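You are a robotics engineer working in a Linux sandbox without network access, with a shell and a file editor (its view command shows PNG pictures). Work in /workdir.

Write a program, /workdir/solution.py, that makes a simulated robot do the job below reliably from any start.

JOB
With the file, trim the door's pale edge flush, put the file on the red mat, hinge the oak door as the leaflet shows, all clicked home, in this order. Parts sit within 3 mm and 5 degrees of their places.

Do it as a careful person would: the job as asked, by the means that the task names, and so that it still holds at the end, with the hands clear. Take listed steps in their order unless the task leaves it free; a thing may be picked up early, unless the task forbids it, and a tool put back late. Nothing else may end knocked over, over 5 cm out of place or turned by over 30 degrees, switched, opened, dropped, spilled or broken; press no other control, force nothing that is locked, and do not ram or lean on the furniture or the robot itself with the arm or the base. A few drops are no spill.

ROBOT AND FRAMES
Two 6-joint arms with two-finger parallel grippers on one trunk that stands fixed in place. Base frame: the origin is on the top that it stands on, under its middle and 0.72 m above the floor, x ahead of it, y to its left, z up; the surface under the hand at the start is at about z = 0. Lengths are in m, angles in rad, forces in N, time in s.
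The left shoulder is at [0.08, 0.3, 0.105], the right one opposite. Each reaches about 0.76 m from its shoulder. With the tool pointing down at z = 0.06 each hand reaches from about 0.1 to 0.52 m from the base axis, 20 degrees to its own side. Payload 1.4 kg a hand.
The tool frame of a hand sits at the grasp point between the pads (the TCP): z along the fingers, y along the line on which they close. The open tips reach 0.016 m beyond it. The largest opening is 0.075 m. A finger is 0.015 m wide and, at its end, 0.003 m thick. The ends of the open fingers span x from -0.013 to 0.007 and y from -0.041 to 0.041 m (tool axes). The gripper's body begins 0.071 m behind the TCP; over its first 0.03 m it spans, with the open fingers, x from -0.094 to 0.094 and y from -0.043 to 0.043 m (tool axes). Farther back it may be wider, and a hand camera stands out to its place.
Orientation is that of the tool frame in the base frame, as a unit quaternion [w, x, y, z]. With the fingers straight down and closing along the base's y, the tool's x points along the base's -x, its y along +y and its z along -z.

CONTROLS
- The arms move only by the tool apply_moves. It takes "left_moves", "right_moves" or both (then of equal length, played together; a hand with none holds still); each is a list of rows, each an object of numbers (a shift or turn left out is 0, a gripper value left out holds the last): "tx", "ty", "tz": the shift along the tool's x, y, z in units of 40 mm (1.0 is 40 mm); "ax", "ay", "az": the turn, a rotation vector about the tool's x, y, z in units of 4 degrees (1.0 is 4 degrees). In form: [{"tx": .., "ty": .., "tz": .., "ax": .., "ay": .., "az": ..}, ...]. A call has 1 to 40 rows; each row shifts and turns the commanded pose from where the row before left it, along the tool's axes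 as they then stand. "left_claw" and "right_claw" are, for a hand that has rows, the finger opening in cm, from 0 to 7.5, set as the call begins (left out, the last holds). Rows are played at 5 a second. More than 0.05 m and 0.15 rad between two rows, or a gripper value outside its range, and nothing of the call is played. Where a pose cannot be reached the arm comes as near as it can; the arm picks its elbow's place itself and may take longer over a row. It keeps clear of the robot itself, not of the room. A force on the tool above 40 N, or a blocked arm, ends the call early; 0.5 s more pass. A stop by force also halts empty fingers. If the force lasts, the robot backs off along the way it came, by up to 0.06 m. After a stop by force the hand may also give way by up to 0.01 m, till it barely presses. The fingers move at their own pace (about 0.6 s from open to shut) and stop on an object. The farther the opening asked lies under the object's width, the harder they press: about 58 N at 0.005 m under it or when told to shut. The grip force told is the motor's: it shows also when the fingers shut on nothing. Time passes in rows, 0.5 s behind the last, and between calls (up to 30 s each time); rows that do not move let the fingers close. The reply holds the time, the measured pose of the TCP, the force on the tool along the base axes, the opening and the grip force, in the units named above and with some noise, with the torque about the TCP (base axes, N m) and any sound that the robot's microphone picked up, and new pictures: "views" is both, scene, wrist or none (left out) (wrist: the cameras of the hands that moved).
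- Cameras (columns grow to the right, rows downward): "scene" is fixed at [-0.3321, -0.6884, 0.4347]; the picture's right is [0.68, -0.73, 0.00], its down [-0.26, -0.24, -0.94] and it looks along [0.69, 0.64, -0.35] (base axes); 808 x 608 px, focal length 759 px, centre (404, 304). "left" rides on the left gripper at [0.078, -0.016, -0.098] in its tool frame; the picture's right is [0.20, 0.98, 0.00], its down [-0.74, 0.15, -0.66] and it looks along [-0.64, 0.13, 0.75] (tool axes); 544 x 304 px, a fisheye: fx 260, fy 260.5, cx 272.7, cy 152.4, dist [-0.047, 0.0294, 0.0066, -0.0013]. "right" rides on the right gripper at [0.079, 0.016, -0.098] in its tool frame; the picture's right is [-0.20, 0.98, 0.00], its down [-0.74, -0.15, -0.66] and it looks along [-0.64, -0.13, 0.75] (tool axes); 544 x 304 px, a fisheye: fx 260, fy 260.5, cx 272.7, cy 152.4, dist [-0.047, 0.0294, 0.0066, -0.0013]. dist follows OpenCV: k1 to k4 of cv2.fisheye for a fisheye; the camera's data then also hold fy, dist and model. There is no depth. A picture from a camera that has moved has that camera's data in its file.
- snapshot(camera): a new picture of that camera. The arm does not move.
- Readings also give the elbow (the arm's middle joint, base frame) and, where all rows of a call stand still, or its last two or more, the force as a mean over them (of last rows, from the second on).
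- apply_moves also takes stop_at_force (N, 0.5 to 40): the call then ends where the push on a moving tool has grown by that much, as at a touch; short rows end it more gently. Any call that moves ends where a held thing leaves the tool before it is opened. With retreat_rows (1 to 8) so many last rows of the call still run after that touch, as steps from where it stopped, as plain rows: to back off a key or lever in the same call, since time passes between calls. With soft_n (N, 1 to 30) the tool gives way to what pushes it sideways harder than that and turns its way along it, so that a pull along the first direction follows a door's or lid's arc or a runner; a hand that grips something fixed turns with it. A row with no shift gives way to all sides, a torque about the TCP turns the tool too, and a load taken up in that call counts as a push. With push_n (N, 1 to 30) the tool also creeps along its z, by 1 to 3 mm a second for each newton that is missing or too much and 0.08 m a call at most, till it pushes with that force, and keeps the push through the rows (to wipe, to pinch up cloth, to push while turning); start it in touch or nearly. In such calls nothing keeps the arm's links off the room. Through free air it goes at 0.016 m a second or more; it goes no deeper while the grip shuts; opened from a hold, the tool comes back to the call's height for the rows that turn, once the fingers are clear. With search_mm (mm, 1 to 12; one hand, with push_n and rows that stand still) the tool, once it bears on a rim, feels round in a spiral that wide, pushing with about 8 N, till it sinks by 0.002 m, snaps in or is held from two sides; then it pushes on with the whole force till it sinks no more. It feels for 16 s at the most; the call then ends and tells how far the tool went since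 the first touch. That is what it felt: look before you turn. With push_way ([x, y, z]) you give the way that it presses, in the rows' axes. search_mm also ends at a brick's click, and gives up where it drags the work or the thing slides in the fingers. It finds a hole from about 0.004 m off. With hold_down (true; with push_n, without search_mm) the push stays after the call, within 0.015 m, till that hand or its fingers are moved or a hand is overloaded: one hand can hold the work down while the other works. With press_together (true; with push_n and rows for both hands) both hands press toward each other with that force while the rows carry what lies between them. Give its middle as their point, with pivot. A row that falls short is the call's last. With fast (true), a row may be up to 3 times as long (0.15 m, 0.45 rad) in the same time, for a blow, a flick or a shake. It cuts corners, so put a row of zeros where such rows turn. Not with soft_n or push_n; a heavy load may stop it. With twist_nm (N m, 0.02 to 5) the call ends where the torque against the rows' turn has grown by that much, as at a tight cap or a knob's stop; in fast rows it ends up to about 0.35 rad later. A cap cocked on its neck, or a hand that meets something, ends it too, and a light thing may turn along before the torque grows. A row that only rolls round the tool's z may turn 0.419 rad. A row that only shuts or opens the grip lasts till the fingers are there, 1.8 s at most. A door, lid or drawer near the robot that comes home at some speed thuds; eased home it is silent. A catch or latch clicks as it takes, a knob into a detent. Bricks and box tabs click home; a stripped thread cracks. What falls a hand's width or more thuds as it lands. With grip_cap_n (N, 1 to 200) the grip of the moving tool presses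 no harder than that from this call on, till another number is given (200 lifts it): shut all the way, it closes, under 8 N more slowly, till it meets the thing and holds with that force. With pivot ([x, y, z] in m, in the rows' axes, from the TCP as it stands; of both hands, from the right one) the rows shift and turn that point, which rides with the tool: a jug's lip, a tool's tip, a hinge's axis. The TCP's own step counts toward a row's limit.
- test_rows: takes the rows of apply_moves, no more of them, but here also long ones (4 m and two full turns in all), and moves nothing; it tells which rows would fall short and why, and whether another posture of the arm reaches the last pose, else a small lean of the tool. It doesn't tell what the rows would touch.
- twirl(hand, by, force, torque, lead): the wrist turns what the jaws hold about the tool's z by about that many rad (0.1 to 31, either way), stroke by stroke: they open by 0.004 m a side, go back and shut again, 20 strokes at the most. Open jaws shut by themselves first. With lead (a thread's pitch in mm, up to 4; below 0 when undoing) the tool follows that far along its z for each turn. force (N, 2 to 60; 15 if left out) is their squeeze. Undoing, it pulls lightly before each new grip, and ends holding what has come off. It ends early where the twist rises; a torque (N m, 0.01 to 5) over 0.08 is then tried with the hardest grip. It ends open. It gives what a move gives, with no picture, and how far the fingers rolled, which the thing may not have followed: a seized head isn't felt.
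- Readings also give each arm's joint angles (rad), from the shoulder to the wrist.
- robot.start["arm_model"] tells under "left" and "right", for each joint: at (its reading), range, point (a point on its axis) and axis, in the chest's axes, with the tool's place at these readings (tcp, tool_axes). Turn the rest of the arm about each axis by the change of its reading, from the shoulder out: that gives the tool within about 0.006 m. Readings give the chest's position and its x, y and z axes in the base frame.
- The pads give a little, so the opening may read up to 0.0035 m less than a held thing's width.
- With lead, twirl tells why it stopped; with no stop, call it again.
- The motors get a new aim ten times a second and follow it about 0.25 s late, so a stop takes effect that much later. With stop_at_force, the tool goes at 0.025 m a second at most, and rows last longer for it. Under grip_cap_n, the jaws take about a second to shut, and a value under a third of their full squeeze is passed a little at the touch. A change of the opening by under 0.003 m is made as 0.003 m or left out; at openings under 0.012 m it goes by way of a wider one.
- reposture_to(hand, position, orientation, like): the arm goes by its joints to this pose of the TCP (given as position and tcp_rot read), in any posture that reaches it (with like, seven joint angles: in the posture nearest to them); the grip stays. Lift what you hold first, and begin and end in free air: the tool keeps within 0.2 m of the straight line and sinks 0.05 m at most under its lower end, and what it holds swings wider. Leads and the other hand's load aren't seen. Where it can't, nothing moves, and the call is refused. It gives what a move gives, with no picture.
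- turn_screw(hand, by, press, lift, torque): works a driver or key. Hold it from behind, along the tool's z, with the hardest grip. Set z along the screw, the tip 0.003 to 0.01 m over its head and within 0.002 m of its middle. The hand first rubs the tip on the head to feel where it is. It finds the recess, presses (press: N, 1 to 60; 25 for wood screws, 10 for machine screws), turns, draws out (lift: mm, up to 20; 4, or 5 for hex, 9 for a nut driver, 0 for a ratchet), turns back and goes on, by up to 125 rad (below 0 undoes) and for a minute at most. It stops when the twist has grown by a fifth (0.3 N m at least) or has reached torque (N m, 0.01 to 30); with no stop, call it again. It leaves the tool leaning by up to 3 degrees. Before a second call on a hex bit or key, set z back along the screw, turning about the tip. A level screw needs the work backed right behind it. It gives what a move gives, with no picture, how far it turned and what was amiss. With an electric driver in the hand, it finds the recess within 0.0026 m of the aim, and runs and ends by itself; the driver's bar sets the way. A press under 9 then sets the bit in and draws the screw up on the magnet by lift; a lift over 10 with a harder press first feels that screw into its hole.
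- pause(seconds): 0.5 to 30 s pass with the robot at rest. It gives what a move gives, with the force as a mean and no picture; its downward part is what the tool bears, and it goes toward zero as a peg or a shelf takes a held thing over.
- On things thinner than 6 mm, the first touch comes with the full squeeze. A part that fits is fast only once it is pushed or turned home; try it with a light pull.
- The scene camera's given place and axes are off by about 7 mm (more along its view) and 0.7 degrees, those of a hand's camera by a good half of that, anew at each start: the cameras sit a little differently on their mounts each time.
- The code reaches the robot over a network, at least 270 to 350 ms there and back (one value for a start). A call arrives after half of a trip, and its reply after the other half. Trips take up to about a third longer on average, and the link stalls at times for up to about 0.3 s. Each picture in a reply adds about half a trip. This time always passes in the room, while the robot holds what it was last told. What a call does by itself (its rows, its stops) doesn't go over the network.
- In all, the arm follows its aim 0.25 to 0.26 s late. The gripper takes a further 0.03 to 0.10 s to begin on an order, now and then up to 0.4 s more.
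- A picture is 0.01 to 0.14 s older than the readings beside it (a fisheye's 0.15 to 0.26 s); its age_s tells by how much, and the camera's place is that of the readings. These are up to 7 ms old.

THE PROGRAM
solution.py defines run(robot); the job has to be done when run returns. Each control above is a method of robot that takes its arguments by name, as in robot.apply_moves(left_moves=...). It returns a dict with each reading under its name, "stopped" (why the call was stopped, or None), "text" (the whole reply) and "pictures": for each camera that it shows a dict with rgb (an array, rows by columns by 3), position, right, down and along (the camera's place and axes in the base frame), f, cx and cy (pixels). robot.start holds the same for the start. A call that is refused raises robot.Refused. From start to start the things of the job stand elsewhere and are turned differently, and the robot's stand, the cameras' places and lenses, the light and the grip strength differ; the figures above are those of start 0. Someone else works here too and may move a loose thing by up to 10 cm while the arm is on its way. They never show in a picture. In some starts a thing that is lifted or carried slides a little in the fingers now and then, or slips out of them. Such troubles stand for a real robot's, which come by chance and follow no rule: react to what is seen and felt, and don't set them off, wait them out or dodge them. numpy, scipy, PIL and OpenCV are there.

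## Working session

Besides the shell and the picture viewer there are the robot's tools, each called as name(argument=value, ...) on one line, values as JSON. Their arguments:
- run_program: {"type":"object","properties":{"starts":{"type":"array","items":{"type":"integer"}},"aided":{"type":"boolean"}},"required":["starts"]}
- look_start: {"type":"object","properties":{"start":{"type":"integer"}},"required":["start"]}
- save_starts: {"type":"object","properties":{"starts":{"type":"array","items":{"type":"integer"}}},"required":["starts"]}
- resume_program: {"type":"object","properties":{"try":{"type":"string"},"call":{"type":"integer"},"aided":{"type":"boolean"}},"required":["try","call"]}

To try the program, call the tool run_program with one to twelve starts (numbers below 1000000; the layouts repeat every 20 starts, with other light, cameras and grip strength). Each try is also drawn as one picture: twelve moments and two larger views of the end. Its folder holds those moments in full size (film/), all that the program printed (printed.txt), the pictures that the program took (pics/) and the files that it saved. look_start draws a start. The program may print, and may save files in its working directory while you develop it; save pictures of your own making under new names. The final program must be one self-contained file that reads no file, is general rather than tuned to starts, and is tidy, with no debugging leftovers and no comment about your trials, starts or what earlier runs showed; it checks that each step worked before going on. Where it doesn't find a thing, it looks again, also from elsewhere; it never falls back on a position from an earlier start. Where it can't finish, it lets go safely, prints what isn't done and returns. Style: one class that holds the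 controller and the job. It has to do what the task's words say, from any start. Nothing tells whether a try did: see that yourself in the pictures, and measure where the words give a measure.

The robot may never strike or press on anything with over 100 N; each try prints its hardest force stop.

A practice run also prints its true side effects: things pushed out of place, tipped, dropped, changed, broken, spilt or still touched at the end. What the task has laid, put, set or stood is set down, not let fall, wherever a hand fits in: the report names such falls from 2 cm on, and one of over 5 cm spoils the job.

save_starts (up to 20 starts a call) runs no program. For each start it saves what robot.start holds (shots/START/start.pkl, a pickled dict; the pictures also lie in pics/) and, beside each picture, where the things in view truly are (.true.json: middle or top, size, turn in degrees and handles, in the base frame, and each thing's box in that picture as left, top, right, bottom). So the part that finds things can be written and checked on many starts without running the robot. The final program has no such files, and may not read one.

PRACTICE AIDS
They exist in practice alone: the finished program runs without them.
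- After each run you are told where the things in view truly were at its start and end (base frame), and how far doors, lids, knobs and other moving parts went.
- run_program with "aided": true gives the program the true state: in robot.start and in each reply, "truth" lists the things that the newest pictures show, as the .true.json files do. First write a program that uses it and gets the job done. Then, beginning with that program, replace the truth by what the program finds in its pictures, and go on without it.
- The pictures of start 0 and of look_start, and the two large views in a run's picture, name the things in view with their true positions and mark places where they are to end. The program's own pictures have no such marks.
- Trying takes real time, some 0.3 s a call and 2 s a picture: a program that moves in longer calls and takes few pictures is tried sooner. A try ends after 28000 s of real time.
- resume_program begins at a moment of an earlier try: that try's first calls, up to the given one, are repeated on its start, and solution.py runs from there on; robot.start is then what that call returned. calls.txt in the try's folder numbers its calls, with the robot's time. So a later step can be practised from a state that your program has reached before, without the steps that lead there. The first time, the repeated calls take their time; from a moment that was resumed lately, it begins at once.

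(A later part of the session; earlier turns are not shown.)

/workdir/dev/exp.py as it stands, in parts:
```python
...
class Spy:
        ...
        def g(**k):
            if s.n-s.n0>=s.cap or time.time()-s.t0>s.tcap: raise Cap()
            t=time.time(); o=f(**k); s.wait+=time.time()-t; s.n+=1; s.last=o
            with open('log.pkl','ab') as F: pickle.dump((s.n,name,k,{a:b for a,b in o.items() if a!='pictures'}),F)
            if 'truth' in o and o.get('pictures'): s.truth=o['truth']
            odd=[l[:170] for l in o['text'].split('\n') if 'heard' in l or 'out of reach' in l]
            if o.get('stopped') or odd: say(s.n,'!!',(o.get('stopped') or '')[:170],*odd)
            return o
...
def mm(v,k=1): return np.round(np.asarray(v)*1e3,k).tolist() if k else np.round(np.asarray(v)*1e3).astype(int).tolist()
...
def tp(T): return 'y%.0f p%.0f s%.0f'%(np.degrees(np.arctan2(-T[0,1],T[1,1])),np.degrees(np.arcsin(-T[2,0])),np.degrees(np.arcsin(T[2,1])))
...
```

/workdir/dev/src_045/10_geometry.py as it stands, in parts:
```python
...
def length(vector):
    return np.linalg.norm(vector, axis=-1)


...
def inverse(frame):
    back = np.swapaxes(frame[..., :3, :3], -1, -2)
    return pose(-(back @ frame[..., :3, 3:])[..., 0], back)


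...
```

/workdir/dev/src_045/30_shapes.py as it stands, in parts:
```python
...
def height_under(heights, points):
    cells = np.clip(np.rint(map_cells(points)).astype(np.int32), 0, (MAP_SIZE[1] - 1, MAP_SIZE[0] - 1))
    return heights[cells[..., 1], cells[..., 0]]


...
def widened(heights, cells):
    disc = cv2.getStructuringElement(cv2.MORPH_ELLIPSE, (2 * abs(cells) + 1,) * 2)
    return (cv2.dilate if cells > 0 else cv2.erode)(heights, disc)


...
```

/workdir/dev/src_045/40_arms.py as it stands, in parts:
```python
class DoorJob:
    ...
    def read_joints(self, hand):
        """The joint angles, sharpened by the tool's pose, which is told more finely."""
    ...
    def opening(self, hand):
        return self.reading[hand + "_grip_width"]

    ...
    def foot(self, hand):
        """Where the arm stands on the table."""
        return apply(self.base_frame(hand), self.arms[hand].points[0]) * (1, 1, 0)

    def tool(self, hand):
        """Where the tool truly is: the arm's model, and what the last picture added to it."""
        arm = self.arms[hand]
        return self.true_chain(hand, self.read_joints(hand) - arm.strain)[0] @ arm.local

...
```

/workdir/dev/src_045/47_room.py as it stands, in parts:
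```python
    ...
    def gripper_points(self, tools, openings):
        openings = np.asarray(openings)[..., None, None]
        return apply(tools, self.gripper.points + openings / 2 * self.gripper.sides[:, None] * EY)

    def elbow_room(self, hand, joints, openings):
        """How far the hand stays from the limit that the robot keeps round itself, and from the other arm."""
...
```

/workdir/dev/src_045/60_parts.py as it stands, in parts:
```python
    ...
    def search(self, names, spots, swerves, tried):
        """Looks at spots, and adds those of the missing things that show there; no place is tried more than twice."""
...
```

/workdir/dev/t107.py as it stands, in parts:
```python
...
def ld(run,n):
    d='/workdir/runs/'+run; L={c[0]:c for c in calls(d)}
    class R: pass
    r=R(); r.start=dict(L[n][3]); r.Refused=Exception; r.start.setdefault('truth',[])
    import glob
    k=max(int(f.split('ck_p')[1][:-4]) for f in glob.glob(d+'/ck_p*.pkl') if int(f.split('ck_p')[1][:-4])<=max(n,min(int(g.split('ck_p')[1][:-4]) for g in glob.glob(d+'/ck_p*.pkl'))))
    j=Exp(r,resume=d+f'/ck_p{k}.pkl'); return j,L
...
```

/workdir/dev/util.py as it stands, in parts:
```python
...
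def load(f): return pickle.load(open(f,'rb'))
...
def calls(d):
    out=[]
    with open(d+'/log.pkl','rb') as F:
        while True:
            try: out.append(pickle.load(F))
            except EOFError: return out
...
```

```bash
cd /workdir; sed -n 260,405p dev/src/30_shapes.py
```

```text
    rows = shape.table[np.rint(np.degrees(np.arccos(way[:, 2].clip(-1, 1))) / 10).astype(int),
                       np.rint(np.degrees(np.arctan2(way[:, 1], way[:, 0])) / 10).astype(int) % 36]
    rows = rows[:, ::1 if level else 2]
    points, across = apply(local, rows[..., :3]), rows[..., 3:6] @ local[:, :2, :3].transpose(0, 2, 1)
    found = sample(window.maps[level], points[..., :2] * (window.focal / points[..., 2:]) + window.half)
    along = found[..., 0] * across[..., 0] + found[..., 1] * across[..., 1]
    along = np.where(rows[..., 7] > 0, np.maximum(along, 0), np.abs(along))
    weights = rows[..., 6] * (points[..., 2] < found[..., 2]) * (1 if level else 2)
    return (weights * along ** 3 / (found[..., 0] ** 2 + found[..., 1] ** 2 + 1e-6)).sum(1), weights.sum(1)


def fit_score(shape, windows, frames, level):
    return sum(np.dot((1, -0.3), edge_match(shape, window, frames, level)) for window in windows)


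def best_turn(shape, view, pivot, axis, frame, angles, boxes=()):
    """The one of the angles (degrees) about axis through pivot that suits the view best, that pose and its share."""
    frames = pose(pivot, turn_about(axis, angles)) @ shifted(frame, -pivot)
    middles = apply(frames, shape.middle)
    windows = [make_window(view, middles.mean(0), shape.radius + length(np.ptp(middles, axis=0)) / 2, boxes)]
    best = np.argmax(sum(fit_score(shape, windows, frames, level) for level in (1, 2)) - 0.3 * np.abs(angles).clip(0, 30))
    return angles[best], frames[best], fit_score(shape, windows, frames[[best]], 2)[0] / shape.table[..., 6].sum(-1).mean()


def rest_cost(shape, frames, floor, ground):
    """Counts against poses that sink into the floor, float or hang over the ground, lean or are upside down."""
    corners, give = apply(frames, shape.corners), 0.06 * shape.radius
    gaps = -gap_under(floor, corners) - give, gap_under(ground, corners) - give, gap_under(ground, frames[:, None, :3, 3]) - 0.018
    lean = np.degrees(np.arccos((frames[:, 2, :3] @ shape.ups.T).max(1).clip(-1, 1)))
    faults = (2000, 1000, 2000) @ np.clip(gaps, 0, 0.008) + np.minimum(lean / 3, 3) + 2 * (frames[:, 2, 2] < -0.9)
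    return shape.radius * 80 * faults


def fit_shape(shape, windows, frames, cost, random, freedom=np.ones(6), stages=((0, 40), (1, 14), (2, 5), (2, 2))):
    """Climbs from the best of these poses to the one that suits the windows; returns it and its score."""
    for stage, (level, keep) in enumerate(stages):
        scores = fit_score(shape, windows, frames, level) - cost(frames)
        best = np.argsort(-scores)[:keep]
        frames, scores, brood = frames[best], scores[best], 160 // len(best) + 4
        for _ in range(8):
            sizes = 0.003 * 0.55 ** stage * random.uniform(0.3, 1, (len(frames), brood, 1)) ** 2
            twists = random.normal(size=(len(frames), brood, 6)) * sizes * np.repeat([1, 1.2 / shape.radius], 3)
            twists[:, ::2] *= (1, 1, 0, 0, 0, 1)
            middles = frames @ pose(shape.middle)
            tried = (nudged(middles[:, None], twists * freedom) @ pose(-shape.middle)).reshape(-1, 4, 4)
            results = (fit_score(shape, windows, tried, level) - cost(tried)).reshape(-1, brood)
            better = results.max(1) > scores
            frames[better] = tried[np.arange(len(frames)) * brood + results.argmax(1)][better]
            scores = np.maximum(scores, results.max(1))
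    return frames[scores.argmax()], scores.max()


def rest_guesses(shape, rest, spot, spread, count, floor, random):
    """Poses in which the part might lie within spread of spot."""
    leans = random.normal(size=(count, 3)) * (0.28, 0.28, 0) * (random.random((count, 1)) < 0.5)
    rotations = turn_about(EZ, random.uniform(0, 360, count)) @ turn(leans) @ rest
    middles = spot + random.uniform(-spread, spread, (count, 3))
    return dropped(shape, pose(middles - rotations @ shape.middle, rotations), floor)


def levelled(shape, frame):
    """A fitted pose without the small lean that a fit leaves; a round part's y axis is laid level."""
    if len(shape.twins) > 2:
        side = unit(np.cross(frame[:3, 2], EZ + 1e-5 * EX))
        frame = pose(frame[:3, 3], np.c_[np.cross(side, frame[:3, 2]), side, frame[:3, 2]])
    ups = shape.ups @ frame[:3, :3].T
    lean, rolls = np.cross(ups[ups[:, 2].argmax()], EZ), len(shape.twins) > 2 and abs(frame[2, 2]) < 0.5
    if length(lean) > 0.003 * (1 + rolls) / (shape.radius + 0.004):
        return frame
    return nudged(frame @ pose(shape.middle), np.r_[0, 0, 0, lean]) @ pose(-shape.middle)


def in_sight(view, spots):
    """Whether neither the gripper nor the board hides these spots from the view."""
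    eye, spots = view.frame[:3, 3], np.asarray(spots)
    hidden = sample(view.gripper, project(view, spots).reshape((1, 1, 2) if spots.ndim == 1 else (len(spots), -1, 2)),
                    1, cv2.INTER_NEAREST).reshape(spots.shape[:-1])
    return (hidden == 0) & unblocked(eye, spots)


def unblocked(eyes, spots):
    return np.minimum(box_entry(eyes, spots - eyes, *BOARD_BOX), box_entry(eyes, spots - eyes, *DOOR_BOX)) > 1


def grid_colours(view, grid):
    """The logarithms of the colours that the view shows on a grid, and where it shows them."""
    colours = np.log(cv2.GaussianBlur(sample(view.smooth, project(view, grid)), (0, 0), 1.1) + 12)
    return colours, in_sight(view, grid) & (length(grid - view.frame[:3, 3]) < 0.42)


def file_match(views, frames, inner, outer):
    """How well the views show a black handle and a grey blade at each pose, by samples that far to both sides."""
    along = np.r_[-0.2, np.linspace(-0.18, -0.094, 6), -0.078, -0.068, np.linspace(-0.05, 0.15, 9)]
    dark = np.select([along < -0.19, along < -0.086, along < -0.06], [-0.6, 1, -0.6], 0.1)
    points, total, count = apply(frames, np.outer(along, EX)), 0, 0
    for view in views:
        across = unit(np.cross(frames[:, None, :3, 0], points - view.frame[:3, 3]))
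        narrow = np.where(along[:, None] < -0.06, across, frames[:, None, :3, 1])
        colours = np.log(view.smooth + 12)
        marks = np.dstack([colours[..., 0], 2 * (colours[..., 0] - colours[..., 2]), view.gripper]).astype(np.float32)
        found = np.array([sample(marks, project(view, points + step), (0, 0, 1))
                          for step in (inner * narrow, -inner * narrow, outer * across, -outer * across)])
        seen = (found[..., 2].max(0) == 0) & (length(points - view.frame[:3, 3]) < 0.45)
        contrast = np.clip(found[2:].min(0) - found[:2].max(0), 0, 1) - 0.25
        total, count = total + seen * (contrast[..., 0] * dark + 0.6 * contrast[..., 1] * (along > -0.06)), count + seen
    return np.where(count > 0, total / np.maximum(count, 1), -0.12).sum(1) / 9


def handle_shift(views, frame):
    """How far beyond its place in frame the black handle ends at the bright ferrule; 0 if the views don't show that."""
    shifts, rises = np.arange(-0.055, 0.0551, 0.001), 0
    points = apply(frame, np.outer(shifts - 0.0885, EX))
    for view in views:
        across = unit(np.cross(frame[:3, 0], frame[:3, 3] - view.frame[:3, 3]))
        skin = points[:, None] + 0.009 * np.cross(frame[:3, 0], across) + np.outer((-0.003, 0, 0.003), across)
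        light = np.log(sample(view.smooth, project(view, skin))[..., 0] + 12).mean(1)
        seen = np.convolve(in_sight(view, skin).all(1), np.ones(25), "same") == 25
        rises += seen * np.convolve(light, np.sign(np.arange(12, -13, -1)) / 12, "same").clip(0, None)
    return shifts[np.argmax(rises)] * (np.max(rises) > 0.35)


def ridge_heights(view, ys):
    """How much a pale line stands out along the door's near edge at each of ys, and whether the view can tell."""
    edge, steps = np.stack(np.broadcast_arrays(EDGE_X, ys, DOOR_TOP), 1), np.arange(-0.0035, 0.0061, 0.0005)
    sight = unit(edge - view.frame[:3, 3])
    grid = edge[:, None] + steps[:, None] * unit(np.cross(sight, EY))[:, None]
    light = np.log(cv2.blur(sample(view.smooth, project(view, grid))[..., 1], (1, 5)) + 8)
    before, behind = np.minimum.accumulate(light, 1), np.minimum.accumulate(light[:, ::-1], 1)[:, ::-1]
    free = in_sight(view, grid - 0.01 * sight[:, None]).all(1) & (sight[:, 0] > 0.27)
    return (light - np.maximum(before, behind))[:, 4:-5].max(1), cv2.erode(np.uint8(free), np.ones((9, 1)))[:, 0] > 0


def blobs(view, grid, shade):
    """Small pale or dark patches on the grid that are less brown than wood, as (strength, spot)."""
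    colours, seen = grid_colours(view, grid)
    image = shade * (colours[..., 2] if shade > 0 else colours.mean(2))
    around = np.maximum(*(cv2.morphologyEx(image, cv2.MORPH_OPEN, np.ones(size)) for size in ((27, 1), (1, 27))))
    if seen.sum() < 100:
        return []
    brown = colours[..., 0] - colours[..., 2]
    neutral = np.clip((max(np.percentile(brown[seen], 90), 0.45) - brown - 0.06) / 0.1, 0, 1)
    strength = cv2.GaussianBlur((image - around) * neutral * cv2.erode(np.uint8(seen), None), (0, 0), 2 - shade / 2)
    known = sample(cv2.erode(view.blocked, np.ones((7, 7), np.uint8)), project(view, grid), 1, cv2.INTER_NEAREST)
    peaks = (strength == cv2.dilate(strength, np.ones((9, 9)))) & (strength > 0.08) & (known == 0)
    return list(zip(strength[peaks], grid[peaks]))
```

```bash
cd /workdir/dev; cat > t132.py <<'E'
from util import *
import glob,re
rows=[]
for d in sorted(glob.glob('/workdir/runs/0[3-4]*_start*')):
    try: lines=open(d+'/trace.txt').read().split('\n')
    except: continue
    if int(d.split('/')[-1][:3])<36: continue
    kind='file'; L=None; pl=''; hv=0
    for l in lines:
        if ' PLAN ' in l: kind=l.split()[2]; pl=l
        if ' hover ' in l: hv=int(l.split()[0])
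        m=re.search(r'^(\d+)  shut miss (\[.*\]) w (.*)',l)
        if m:
            L=L or {c[0]:c for c in calls(d)}; n=int(m[1])
            h='left' if 'left_moves' in L[n][2] else 'right'
            v=np.array(eval(m[2])); 
            F=[np.array(L[k][3][h+'_force']) for k in range(hv,n+1) if k in L]
            if len(F)<3: continue
            rows.append((max(length(f-F[0]) for f in F[1:-1]),kind,d.split('/')[-1],n,v[:3].tolist(),m[3],[round(length(f-F[0])) for f in F[1:]],pl.split('PLAN')[-1].split('->')[0][:75]))
print(len(rows),np.percentile([r[0] for r in rows],[50,90,97,99]))
for r in sorted(rows,reverse=True)[:40]: print(*r[1:])
E
OMP_NUM_THREADS=1 python t132.py 2>&1 | cut -c1-200
```

```text
764 [ 2.13  4.25  8.19 16.98]
pin 037_start241 209 [-9.8, 5.2, -7.4] 0.0 [9, 18, 22, 23, 4]  pin [-185, 249, 12] t0 h-8 c 10.9 left g15/4.1 y-8 p-6 s16 
pin 045_start341 231 [-8.3, 11.8, -5.2] 0.0 [10, 17, 20, 23, 9]  pin [-185, 249, 11] t0 h-0 c 10.8 left g15/4.1 y-0 p6 s16 
pin 043_start305 237 [1.3, 0.9, 3.3] 0.0112 [8, 12, 18, 22, 16]  pin [-125, 286, 25] t90 h136 c 2.9 left g13/0.4 y136 p-46 s0 
pin 036_start216 203 [0.2, -0.5, 3.5] 0.0112 [9, 9, 15, 19, 18]  pin [-182, 376, 11] t0 h-180 c 3.4 left g13/0.4 y0 p4 s0 
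pin 037_start251 253 [0.1, 1.2, 6.0] 0.0113 [9, 13, 17, 19, 2]  pin [-124, 284, 25] t90 h-137 c 2.9 left g13/0.4 y-136 p-46 s-0 
pin 044_start329 219 [1.1, -4.8, 2.9] 0.0112 [6, 11, 16, 19, 17]  pin [-186, 223, 11] t0 h6 c 1.9 left g13/0.4 y6 p0 s-0 
pin 044_start325 256 [1.2, 0.5, 4.3] 0.0111 [6, 13, 16, 19, 15]  pin [-124, 285, 25] t90 h136 c 2.9 left g13/0.4 y136 p-46 s0 
pin 037_start74 317 [1.8, -1.3, 6.0] 0.0115 [9, 17, 17, 18, 17]  pin [-124, 285, 28] t180 h43 c 8.7 left g13/0.4 y-137 p-44 s-0 
pin 045_start356 215 [0.5, 4.8, 2.7] 0.011 [9, 8, 11, 16, 14]  pin [-182, 376, 12] t0 h-6 c 2.8 left g13/0.4 y-6 p-4 s0 
pin 045_start351 269 [1.3, -0.2, 1.4] 0.0112 [4, 8, 14, 14, 11]  pin [-126, 284, 26] t90 h44 c 2.9 left g13/0.4 y-136 p-46 s-0 
cover 044_start337 261 [-1.8, -1.1, 1.6] 0.0367 [5, 8, 10, 14, 11]  cover [-186, 307, 6] t41 h90 c 7.1 left g37/3.5 y-0 p-17 s-0 
pin 037_start170 303 [-1.0, -0.0, -2.3] 0.0129 [6, 5, 10, 13, 5]  pin [-192, 217, 6] t90 h-4 c 12.6 left g15/4.8 y-36 p-0 s-0 
pin 043_start311 255 [1.2, -0.5, 1.9] 0.0112 [5, 9, 11, 12, 9]  pin [-125, 282, 25] t90 h43 c 2.9 left g13/0.4 y-137 p-46 s-0 
cover 037_start237 281 [-1.3, -1.5, 2.3] 0.037 [4, 6, 8, 12, 10]  cover [-186, 308, 5] t41 h90 c 7.2 left g37/3.5 y-0 p-17 s-0 
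pin 037_start215 209 [0.6, 0.9, 0.7] 0.0127 [3, 4, 6, 12, 8]  pin [-243, 365, 6] t90 h-92 c 9.6 left g13/0.4 y-2 p-6 s-15 
pin 043_start304 262 [0.4, -1.2, 0.6] 0.0115 [3, 5, 8, 10, 9]  pin [-232, 223, 6] t90 h108 c 8.4 left g13/0.4 y18 p-10 s15 
pin 044_start330 248 [0.3, 0.4, -1.4] 0.0134 [2, 2, 9, 10, 6]  pin [-192, 217, 7] t90 h174 c 12.0 left g15/4.8 y-38 p0 s0 
pin 044_start339 212 [-1.3, 1.5, 1.9] 0.0112 [3, 5, 8, 10, 9]  pin [-186, 346, 12] t0 h-0 c 3.4 left g13/0.0 y-0 p-20 s-0 
cover 045_start356 342 [-0.4, 1.2, 3.1] 0.0366 [4, 3, 7, 10, 8]  cover [-90, -91, 58] t90 h29 c 6.9 right g37/2.0 y-61 p-46 s-0 
pin 037_start244 301 [0.9, -1.1, 0.3] 0.0113 [6, 8, 9, 8, 8]  pin [-232, 223, 6] t90 h108 c 8.3 left g13/0.4 y18 p-10 s15 
pin 044_start350 267 [-0.7, -0.3, -1.7] 0.0135 [4, 6, 9, 8, 6]  pin [-192, 218, 7] t90 h173 c 12.0 left g15/4.8 y-39 p0 s0 
hinge 036_start230 146 [-2.6, 4.2, 7.4] 0.0 [2, 6, 9, 9, 8]  hinge [-53, 448, 16] t21 h-70 c 6.3 left g15/0.0 y-69 p-25 s-21 
file 045_start343 42 [0.7, -0.9, 1.3] 0.0224 [5, 3, 5, 8, 7] 
pin 036_start234 285 [1.2, -0.0, 2.3] 0.0113 [2, 4, 6, 8, 5]  pin [-123, 285, 28] t180 h-24 c 8.4 left g13/0.4 y-144 p-44 s0 
pin 036_start239 219 [-1.1, -2.0, 1.4] 0.0111 [2, 3, 7, 8, 8]  pin [-186, 346, 12] t0 h91 c 2.8 left g13/0.0 y1 p-20 s0 
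file 037_start170 152 [1.7, 1.0, 1.3] 0.0224 [4, 5, 5, 8, 6] 
file 037_start170 43 [3.8, 1.6, 0.7] 0.0221 [1, 2, 7, 5, 2] 
pin 045_start344 337 [1.0, -0.5, 0.2] 0.0112 [3, 4, 4, 7, 6]  pin [-232, 223, 6] t90 h108 c 8.5 left g13/0.4 y18 p-6 s15 
file 045_start343 90 [1.2, 1.0, 0.7] 0.0224 [4, 2, 5, 7, 6] 
hinge 044_start330 141 [-3.0, 3.6, 6.6] 0.0 [2, 3, 2, 7, 5]  hinge [-53, 448, 17] t20 h-70 c 6.3 left g15/0.0 y-69 p-25 s-20 
file 045_start358 44 [0.7, -0.4, 0.5] 0.0224 [2, 3, 7, 7, 6] 
cover 044_start350 342 [-0.9, 0.2, 0.9] 0.016 [4, 6, 6, 7, 6]  cover [-189, 249, 10] t31 h0 c 5.5 left g16/0.5 y-2 p-18 s-4 
cover 036_start216 317 [-1.2, -0.5, 1.8] 0.0369 [1, 3, 6, 7, 5]  cover [-192, 303, 10] t90 h-87 c 15.3 left g37/3.5 y3 p-30 s-0 
file 043_start310 130 [2.4, 0.8, 0.6] 0.0224 [1, 2, 3, 7, 3] 
hinge 044_start350 163 [-3.7, 2.5, 8.4] 0.0 [3, 3, 5, 6, 7]  hinge [-54, 448, 16] t22 h-71 c 6.7 left g15/0.0 y-70 p-28 s-22 
file 036_start203 41 [1.7, -0.7, 0.2] 0.0225 [6, 2, 3, 3, 2] 
pin 044_start350 245 [-0.4, -1.5, 0.6] 0.0114 [3, 6, 3, 6, 6]  pin [-184, -64, 11] t0 h4 c 1.6 left g13/0.0 y4 p4 s-0 
pin 037_start248 189 [-2.0, 1.4, 3.6] 0.0113 [0, 2, 6, 2, 4]  pin [0, 210, 17] t0 h51 c 1.4 right g13/0.4 y51 p24 s0 
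pin 044_start334 314 [1.3, 0.9, 1.3] 0.0113 [6, 1, 2, 4, 2]  pin [-244, 229, 10] t180 h-80 c 8.6 right g13/0.4 y100 p44 s-0 
file 043_start310 67 [1.1, -0.5, 0.7] 0.0224 [1, 2, 5, 6, 5] 
```

```bash
cd /workdir/dev; cat > t133.py <<'E'
from t107 import *
for run,n in (('043_start305',237),('044_start325',256),('045_start351',269),('043_start311',255),('044_start329',219),('045_start356',215),('044_start350',163),('044_start337',261),('044_start339',212)):
    j,L=ld(run,n); h='left'
    print(run,n,'foot',mm(j.foot(h),0))
    hv=max(k for k in range(n-8,n) if L[k][2].get('views')=='wrist')
    import glob
    for f in sorted(glob.glob(f'/workdir/runs/{run}/v*.pkl')):
        v=load(f)
        if v.call==hv: break
    j.reading=L[hv][3]; arm=j.arms[h]; arm.local=np.eye(4); arm.strain=0; arm.local=inverse(j.tool(h))@v.tool
    F0=np.array(L[hv][3][h+'_force']); M0=np.array(L[hv][3][h+'_ft_torque'])
    for k in (hv+1,n-1,n):
        j.reading=L[k][3]; T=j.tool(h); P=j.gripper_points(T,j.opening(h)); g=P[:,2]-height_under(widened(j.floor,1),P); i=np.argsort(g)[:2]
        F=np.array(L[k][3][h+'_force'])-F0; M=np.array(L[k][3][h+'_ft_torque'])-M0
        c=np.cross(F,M)/(F@F)
        print('  ',k,mm(T[:3,3],0),tp(T),'F',F.round(0),'contact(tool)',mm(T[:3,:3].T@c,0),'world',mm(T[:3,3]+c,0),'low',mm(g[i]),mm(j.gripper.points[i],0),'elbow',mm(j.elbow_room(h,j.read_joints(h),j.opening(h))))
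E
OMP_NUM_THREADS=1 python t133.py 2>&1 | cut -c1-220
```

```text
043_start305 237 foot [-312, 223, 0]
   233 [-136, 297, 40] y136 p-47 s0 F [-3. -1.  7.] contact(tool) [-78, -43, -68] world [-181, 399, 30] low [9.1, 9.1] [[-3, -3, 16], [-3, 0, 16]] elbow 38.0
   236 [-135, 297, 40] y137 p-47 s-0 F [-10.   0.  20.] contact(tool) [-77, -37, -52] world [-175, 387, 19] low [8.4, 8.5] [[-3, 3, 16], [-3, 0, 16]] elbow 38.3
   237 [-134, 298, 38] y136 p-47 s-0 F [-6.  2. 15.] contact(tool) [-72, -30, -41] world [-171, 375, 13] low [6.5, 6.5] [[-3, 3, 16], [-3, 0, 16]] elbow 39.6
044_start325 256 foot [-312, 223, 0]
   252 [-136, 295, 40] y136 p-46 s0 F [-2. -1.  6.] contact(tool) [-69, -31, -65] world [-183, 382, 35] low [8.6, 8.6] [[-3, -3, 16], [-3, 0, 16]] elbow 36.9
   255 [-135, 295, 40] y136 p-47 s0 F [-10.   1.  16.] contact(tool) [-82, -41, -44] world [-170, 386, 10] low [9.1, 9.2] [[-3, -3, 16], [-3, 0, 16]] elbow 37.4
   256 [-134, 296, 38] y136 p-47 s0 F [-8.  2. 13.] contact(tool) [-75, -33, -37] world [-168, 373, 9] low [7.2, 7.2] [[-3, -3, 16], [-3, 0, 16]] elbow 38.9
045_start351 269 foot [-311, 371, 0]
   265 [-137, 273, 39] y-136 p-47 s-0 F [-2.  1.  4.] contact(tool) [-76, 27, -92] world [-205, 171, 48] low [8.3, 8.3] [[-3, 3, 16], [-3, 0, 16]] elbow 45.6
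   268 [-136, 273, 38] y-136 p-46 s0 F [-6. -2. 13.] contact(tool) [-86, 41, -46] world [-175, 180, 8] low [7.1, 7.1] [[-3, -3, 16], [-3, 0, 16]] elbow 46.3
   269 [-135, 273, 36] y-137 p-47 s0 F [-4. -2. 10.] contact(tool) [-68, 27, -35] world [-169, 205, 11] low [5.0, 5.0] [[-3, -3, 16], [-3, 0, 16]] elbow 45.8
043_start311 255 foot [-311, 371, 0]
   251 [-136, 273, 39] y-137 p-46 s-0 F [-2. -2.  4.] contact(tool) [-106, 48, -29] world [-173, 174, -18] low [7.7, 7.7] [[-3, 3, 16], [-3, 0, 16]] elbow 44.7
   254 [-135, 272, 39] y-137 p-47 s-0 F [-4.  1. 11.] contact(tool) [-72, 32, -60] world [-182, 186, 28] low [7.8, 7.8] [[-3, 3, 16], [-3, 0, 16]] elbow 45.5
   255 [-135, 271, 36] y-137 p-47 s-0 F [-4. -1.  8.] contact(tool) [-51, 24, -27] world [-159, 217, 18] low [5.2, 5.2] [[-3, 3, 16], [-3, 0, 16]] elbow 46.5
044_start329 219 foot [-242, 320, 0]
   215 [-182, 221, 35] y6 p1 s-0 F [1. 1. 6.] contact(tool) [1, -14, -2] world [-182, 207, 37] low [4.4, 4.4] [[-5, 0, 13], [-5, -4, 13]] elbow 19.7
   218 [-184, 221, 34] y6 p1 s-0 F [ 3.  3. 18.] contact(tool) [-8, -7, 0] world [-176, 215, 33] low [5.7, 5.8] [[-8, 0, 10], [-8, -4, 10]] elbow 17.4
   219 [-184, 217, 34] y6 p0 s-2 F [ 2.  2. 17.] contact(tool) [-2, 2, 0] world [-183, 219, 33] low [5.8, 6.0] [[-8, 0, 10], [-8, -4, 10]] elbow 20.2
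045_start356 215 foot [-305, 264, 0]
   211 [-180, 377, 35] y-6 p-4 s-0 F [ 2. -1.  9.] contact(tool) [-9, 13, 0] world [-170, 389, 34] low [3.8, 3.8] [[-5, 4, 13], [-5, 0, 13]] elbow 35.1
   214 [-180, 377, 34] y-7 p-4 s1 F [ 2. -1. 16.] contact(tool) [-4, 16, -1] world [-174, 392, 35] low [3.1, 3.2] [[-5, 0, 13], [-5, 4, 13]] elbow 34.6
   215 [-180, 381, 34] y-7 p-4 s1 F [ 2.  0. 14.] contact(tool) [-2, 7, 1] world [-177, 388, 34] low [2.9, 3.0] [[-5, -4, 13], [-5, 0, 13]] elbow 36.4
044_start350 163 foot [-319, 165, 0]
   159 [-37, 434, 44] y-70 p-29 s-22 F [ 2. -1.  2.] contact(tool) [-16, -10, -4] world [-42, 415, 43] low [11.0, 11.4] [[-15, 7, 1], [-11, 0, 6]] elbow 246.4
   162 [-37, 433, 43] y-70 p-29 s-22 F [ 1. -1.  6.] contact(tool) [-2, -18, 5] world [-55, 428, 44] low [9.4, 9.8] [[-15, 7, 1], [-11, 0, 6]] elbow 246.1
   163 [-41, 435, 47] y-70 p-30 s-23 F [ 0. -2.  7.] contact(tool) [1, -5, 3] world [-46, 435, 47] low [15.2, 16.9] [[-97, 47, -68], [-11, 5, 6]] elbow 247.3
044_start337 261 foot [-301, 371, 0]
   257 [-185, 307, 30] y1 p-17 s-0 F [2. 1. 4.] contact(tool) [-21, -31, -3] world [-164, 276, 27] low [3.1, 3.1] [[-11, 5, 6], [-11, 0, 6]] elbow 39.9
   260 [-184, 306, 29] y1 p-17 s-0 F [ 4.  2. 13.] contact(tool) [-14, -26, -4] world [-170, 281, 29] low [2.1, 2.1] [[-11, 5, 6], [-11, 0, 6]] elbow 40.6
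   261 [-187, 306, 28] y1 p-17 s-0 F [ 2.  1. 11.] contact(tool) [-5, 8, 0] world [-182, 314, 26] low [4.2, 4.3] [[-15, 7, 1], [-15, 0, 1]] elbow 40.2
044_start339 212 foot [-306, 371, 0]
   208 [-182, 347, 31] y-1 p-20 s0 F [ 1. -0.  3.] contact(tool) [-22, 11, -3] world [-160, 358, 27] low [4.0, 4.0] [[-11, -5, 6], [-11, 0, 6]] elbow 13.1
   211 [-182, 346, 31] y-1 p-20 s0 F [2. 1. 9.] contact(tool) [-13, 15, 0] world [-169, 361, 26] low [3.6, 3.6] [[-11, -5, 6], [-11, 0, 6]] elbow 13.4
   212 [-183, 347, 31] y-1 p-20 s0 F [2. 1. 9.] contact(tool) [-19, 8, -2] world [-164, 355, 26] low [3.0, 3.0] [[-11, -5, 6], [-11, 0, 6]] elbow 11.9
```

```bash
cd /workdir/dev; cat full.py; ls *.py | tr '\n' ' '; grep -l resume *.py | head; cat res.py 2>/dev/null | head -20; cat e20.py
```

```text
import sys, os; sys.path.insert(0,'/workdir/dev')
from exp import *
def run(robot):
    j=Exp(robot); j.go(j.run,1000,4500)
band.py bear.py cam.py ctl.py cv.py dims.py drag.py ds.py e1.py e10.py e11.py e12.py e13.py e14.py e15.py e2.py e20.py e21.py e3.py e32.py e33.py e34.py e35.py e36.py e37.py e38.py e39.py e4.py e60.py e61.py exp.py final.py fitv.py full.py job.py job_old.py kin.py lay.py mock.py mont.py ov.py plot.py rep.py split.py sub.py sv.py t1.py t10.py t100.py t101.py t102.py t103.py t104.py t105.py t106.py t107.py t108.py t109.py t11.py t110.py t111.py t112.py t113.py t114.py t115.py t116.py t117.py t118.py t12.py t120.py t121.py t122.py t123.py t13.py t130.py t131.py t132.py t133.py t14.py t15.py t16.py t17.py t18.py t19.py t2.py t20.py t21.py t22.py t23.py t24.py t25.py t26.py t27.py t28.py t29.py t3.py t30.py t31.py t32.py t33.py t34.py t4.py t40.py t41.py t42.py t43.py t5.py t50.py t51.py t52.py t53.py t54.py t55.py t56.py t57.py t6.py t60.py t61.py t62.py t63.py t64.py t65.py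 t66.py t67.py t68.py t7.py t70.py t71.py t72.py t73.py t74.py t75.py t8.py t80.py t81.py t82.py t83.py t84.py t85.py t86.py t9.py t90.py t91.py t92.py t93.py t94.py t95.py t96.py t97.py t98.py t99.py tidy.py trk0.py tv.py util.py drag.py
exp.py
mock.py
t106.py
t107.py
t123.py
t31.py
t32.py
t42.py
t54.py
from sub import sub
def between(f,a,b,new):
    f='/workdir/dev/src/'+f; s=open(f).read(); i=s.index(a); k=s.index(b,i); open(f,'w').write(s[:i]+new+s[k:])
if __name__=='__main__':
  sub('00_head.py','''four that readings miss (rad / N m), how far friction lets them trail their aim, and half the first one's play.''',
  '''four that readings miss, under the arm's weight and under a push (rad / N m), how far friction lets them
# trail their aim, and half the first one's play.''')
  sub('00_head.py','''SAG = np.array([0.001, 0.0027, 0.014, 0.03])
''','''SAG = np.array([0.001, 0.0027, 0.014, 0.03])
GIVE = np.array([0.0007, 0.0002, 0.006, 0.0135])
''')
  sub('45_moves.py','strains = torques * np.r_[0, SAG, 0]','strains = torques * np.r_[0, GIVE, 0]')
  sub('50_sight.py','(by_joint * arm.strain).T / 4','(by_joint * arm.strain).T / 2')
  between('47_room.py','        draw_level(tall, circle(0.055)','    def gripper_points','''        draw_level(tall, circle(0.055), 0.5, inverse(self.board)[:2, 3])
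        maps = [np.maximum(widened(np.maximum(self.floor, things), cells), widened(tall, more))
                for cells, more in ((1, 7), (4, 10), (12, 0))]
        return maps[:2] + [np.maximum(maps[2], feet)]

''')
  sub('47_room.py','things, tall = np.zeros_like(self.floor), np.zeros_like(self.floor)','things, tall, feet = np.zeros((3,) + MAP_SIZE, np.float32)')
  sub('47_room.py','''            draw_level(tall, circle(0.051), 0.3, self.foot(hand)[:2])
''','''            draw_level(tall, circle(0.051), 0.3, self.foot(hand)[:2])
            draw_level(feet, rectangle(-0.045, 0.045, 0.113), 0.075, self.foot(hand)[:2])
''')
  sub('47_room.py','''        for stations in ((here, there), (here, middle, there), (here, out, middle, back, there)):
''','''        wide = self.solve(hand, shifted(np.array([self.tool(hand), target]), (0.07, 0, 0.035)))
        for stations in ((here, there), (here, *wide, there), (here, middle, there), (here, wide[0], middle, there),
                         (here, middle, wide[1], there), (here, out, middle, back, there)):
''')
  sub('30_shapes.py','''def filing_contact(yaw):
    """The point of the blade, just beyond the fingers, that bears on the door's edge."""
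    ahead = 0.006 + (0.004 + 0.003 * np.abs(np.sin(np.radians(yaw)))) / np.cos(np.radians(yaw))''','''def filing_contact(yaw):
    """The point of the blade, just beyond the fingers, that bears on the door's edge."""
    ahead = 0.006 + 0.0045 / np.cos(np.radians(yaw))''')
  sub('30_shapes.py','''    """The file with its tip a little raised, on the edge at y or as near to that as it can go without running off."""
    last = DOOR_HALF[1] - 0.022
    edge = np.stack(np.broadcast_arrays(EDGE_X, np.sign(yaw) * np.minimum(np.sign(yaw) * y, last), DOOR_TOP), -1)
''','''    """The file with its tip a little raised, on the edge at y or as near to that as it can go without running off.

    At the door's corner it keeps farther back, so that the fingers do not catch on that.
    """
    y = np.sign(yaw) * np.minimum(np.sign(yaw) * y, DOOR_HALF[1] - 0.022)
    edge = np.stack(np.broadcast_arrays(EDGE_X - 0.003 * (np.sign(yaw) * y < -0.12), y, DOOR_TOP), -1)
''')
  sub('80_job.py','np.arange(-47.5, 76, 5), (0, 0.01, 0.02, 0.03), ends)','np.arange(-27.5, 76, 5), (0, 0.01, 0.02, 0.03), ends)')
  sub('80_job.py',''' + np.abs(yaws - 50) / 80 + 300 * short
''',''' + 300 * short
        costs += np.abs(yaws - 45) / 80 + (np.clip(yaws - 52, 0, None) / 15) ** 2
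''')
  between('80_job.py','        shares = np.tile(','    def find_file','''        shares, pulls = np.array([(0, 1 / 3, 2 / 3, 1, 1, 1, 2 / 3, 1 / 3, 0, 0), (1, 1, 1, 1, 0.7, -1, -1, -1, -1, -0.7)])
        contact, stroke = apply(file.in_hand, filing_contact(heading(first))), last[:3, 3] - first[:3, 3]
        start, pull, sound = first @ inverse(file.in_hand), 2.6, True
        self.move("right", start, step=0.008)
        for trips in [1, 1, 1] + [3] * round(0.24 / length(stroke)):
            tools = shifted(start, np.outer(np.tile(shares, trips), stroke))
            forces = np.outer(np.tile(pulls, trips), pull * EY) + (0.6, 0, -6.5)
            sound = self.press("right", contact, tools, forces) and self.holds("right")
            miss = self.held_pose("right")[:3, 3] - first[:3, 3]
            self.note("stroked", first, pull)
            if not sound or abs(miss[2]) > 0.007:
                self.shunned.append(("right", start))
                sound = False
                break
            start, pull = shifted(start, -0.6 * miss[0] * EX), np.clip(pull + 100 * miss[1], 1.5, 4)
        if self.holds("right"):
            self.move("right", shifted(self.tool("right"), 0.012 * EZ), step=0.01)
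        return sound

''')
```

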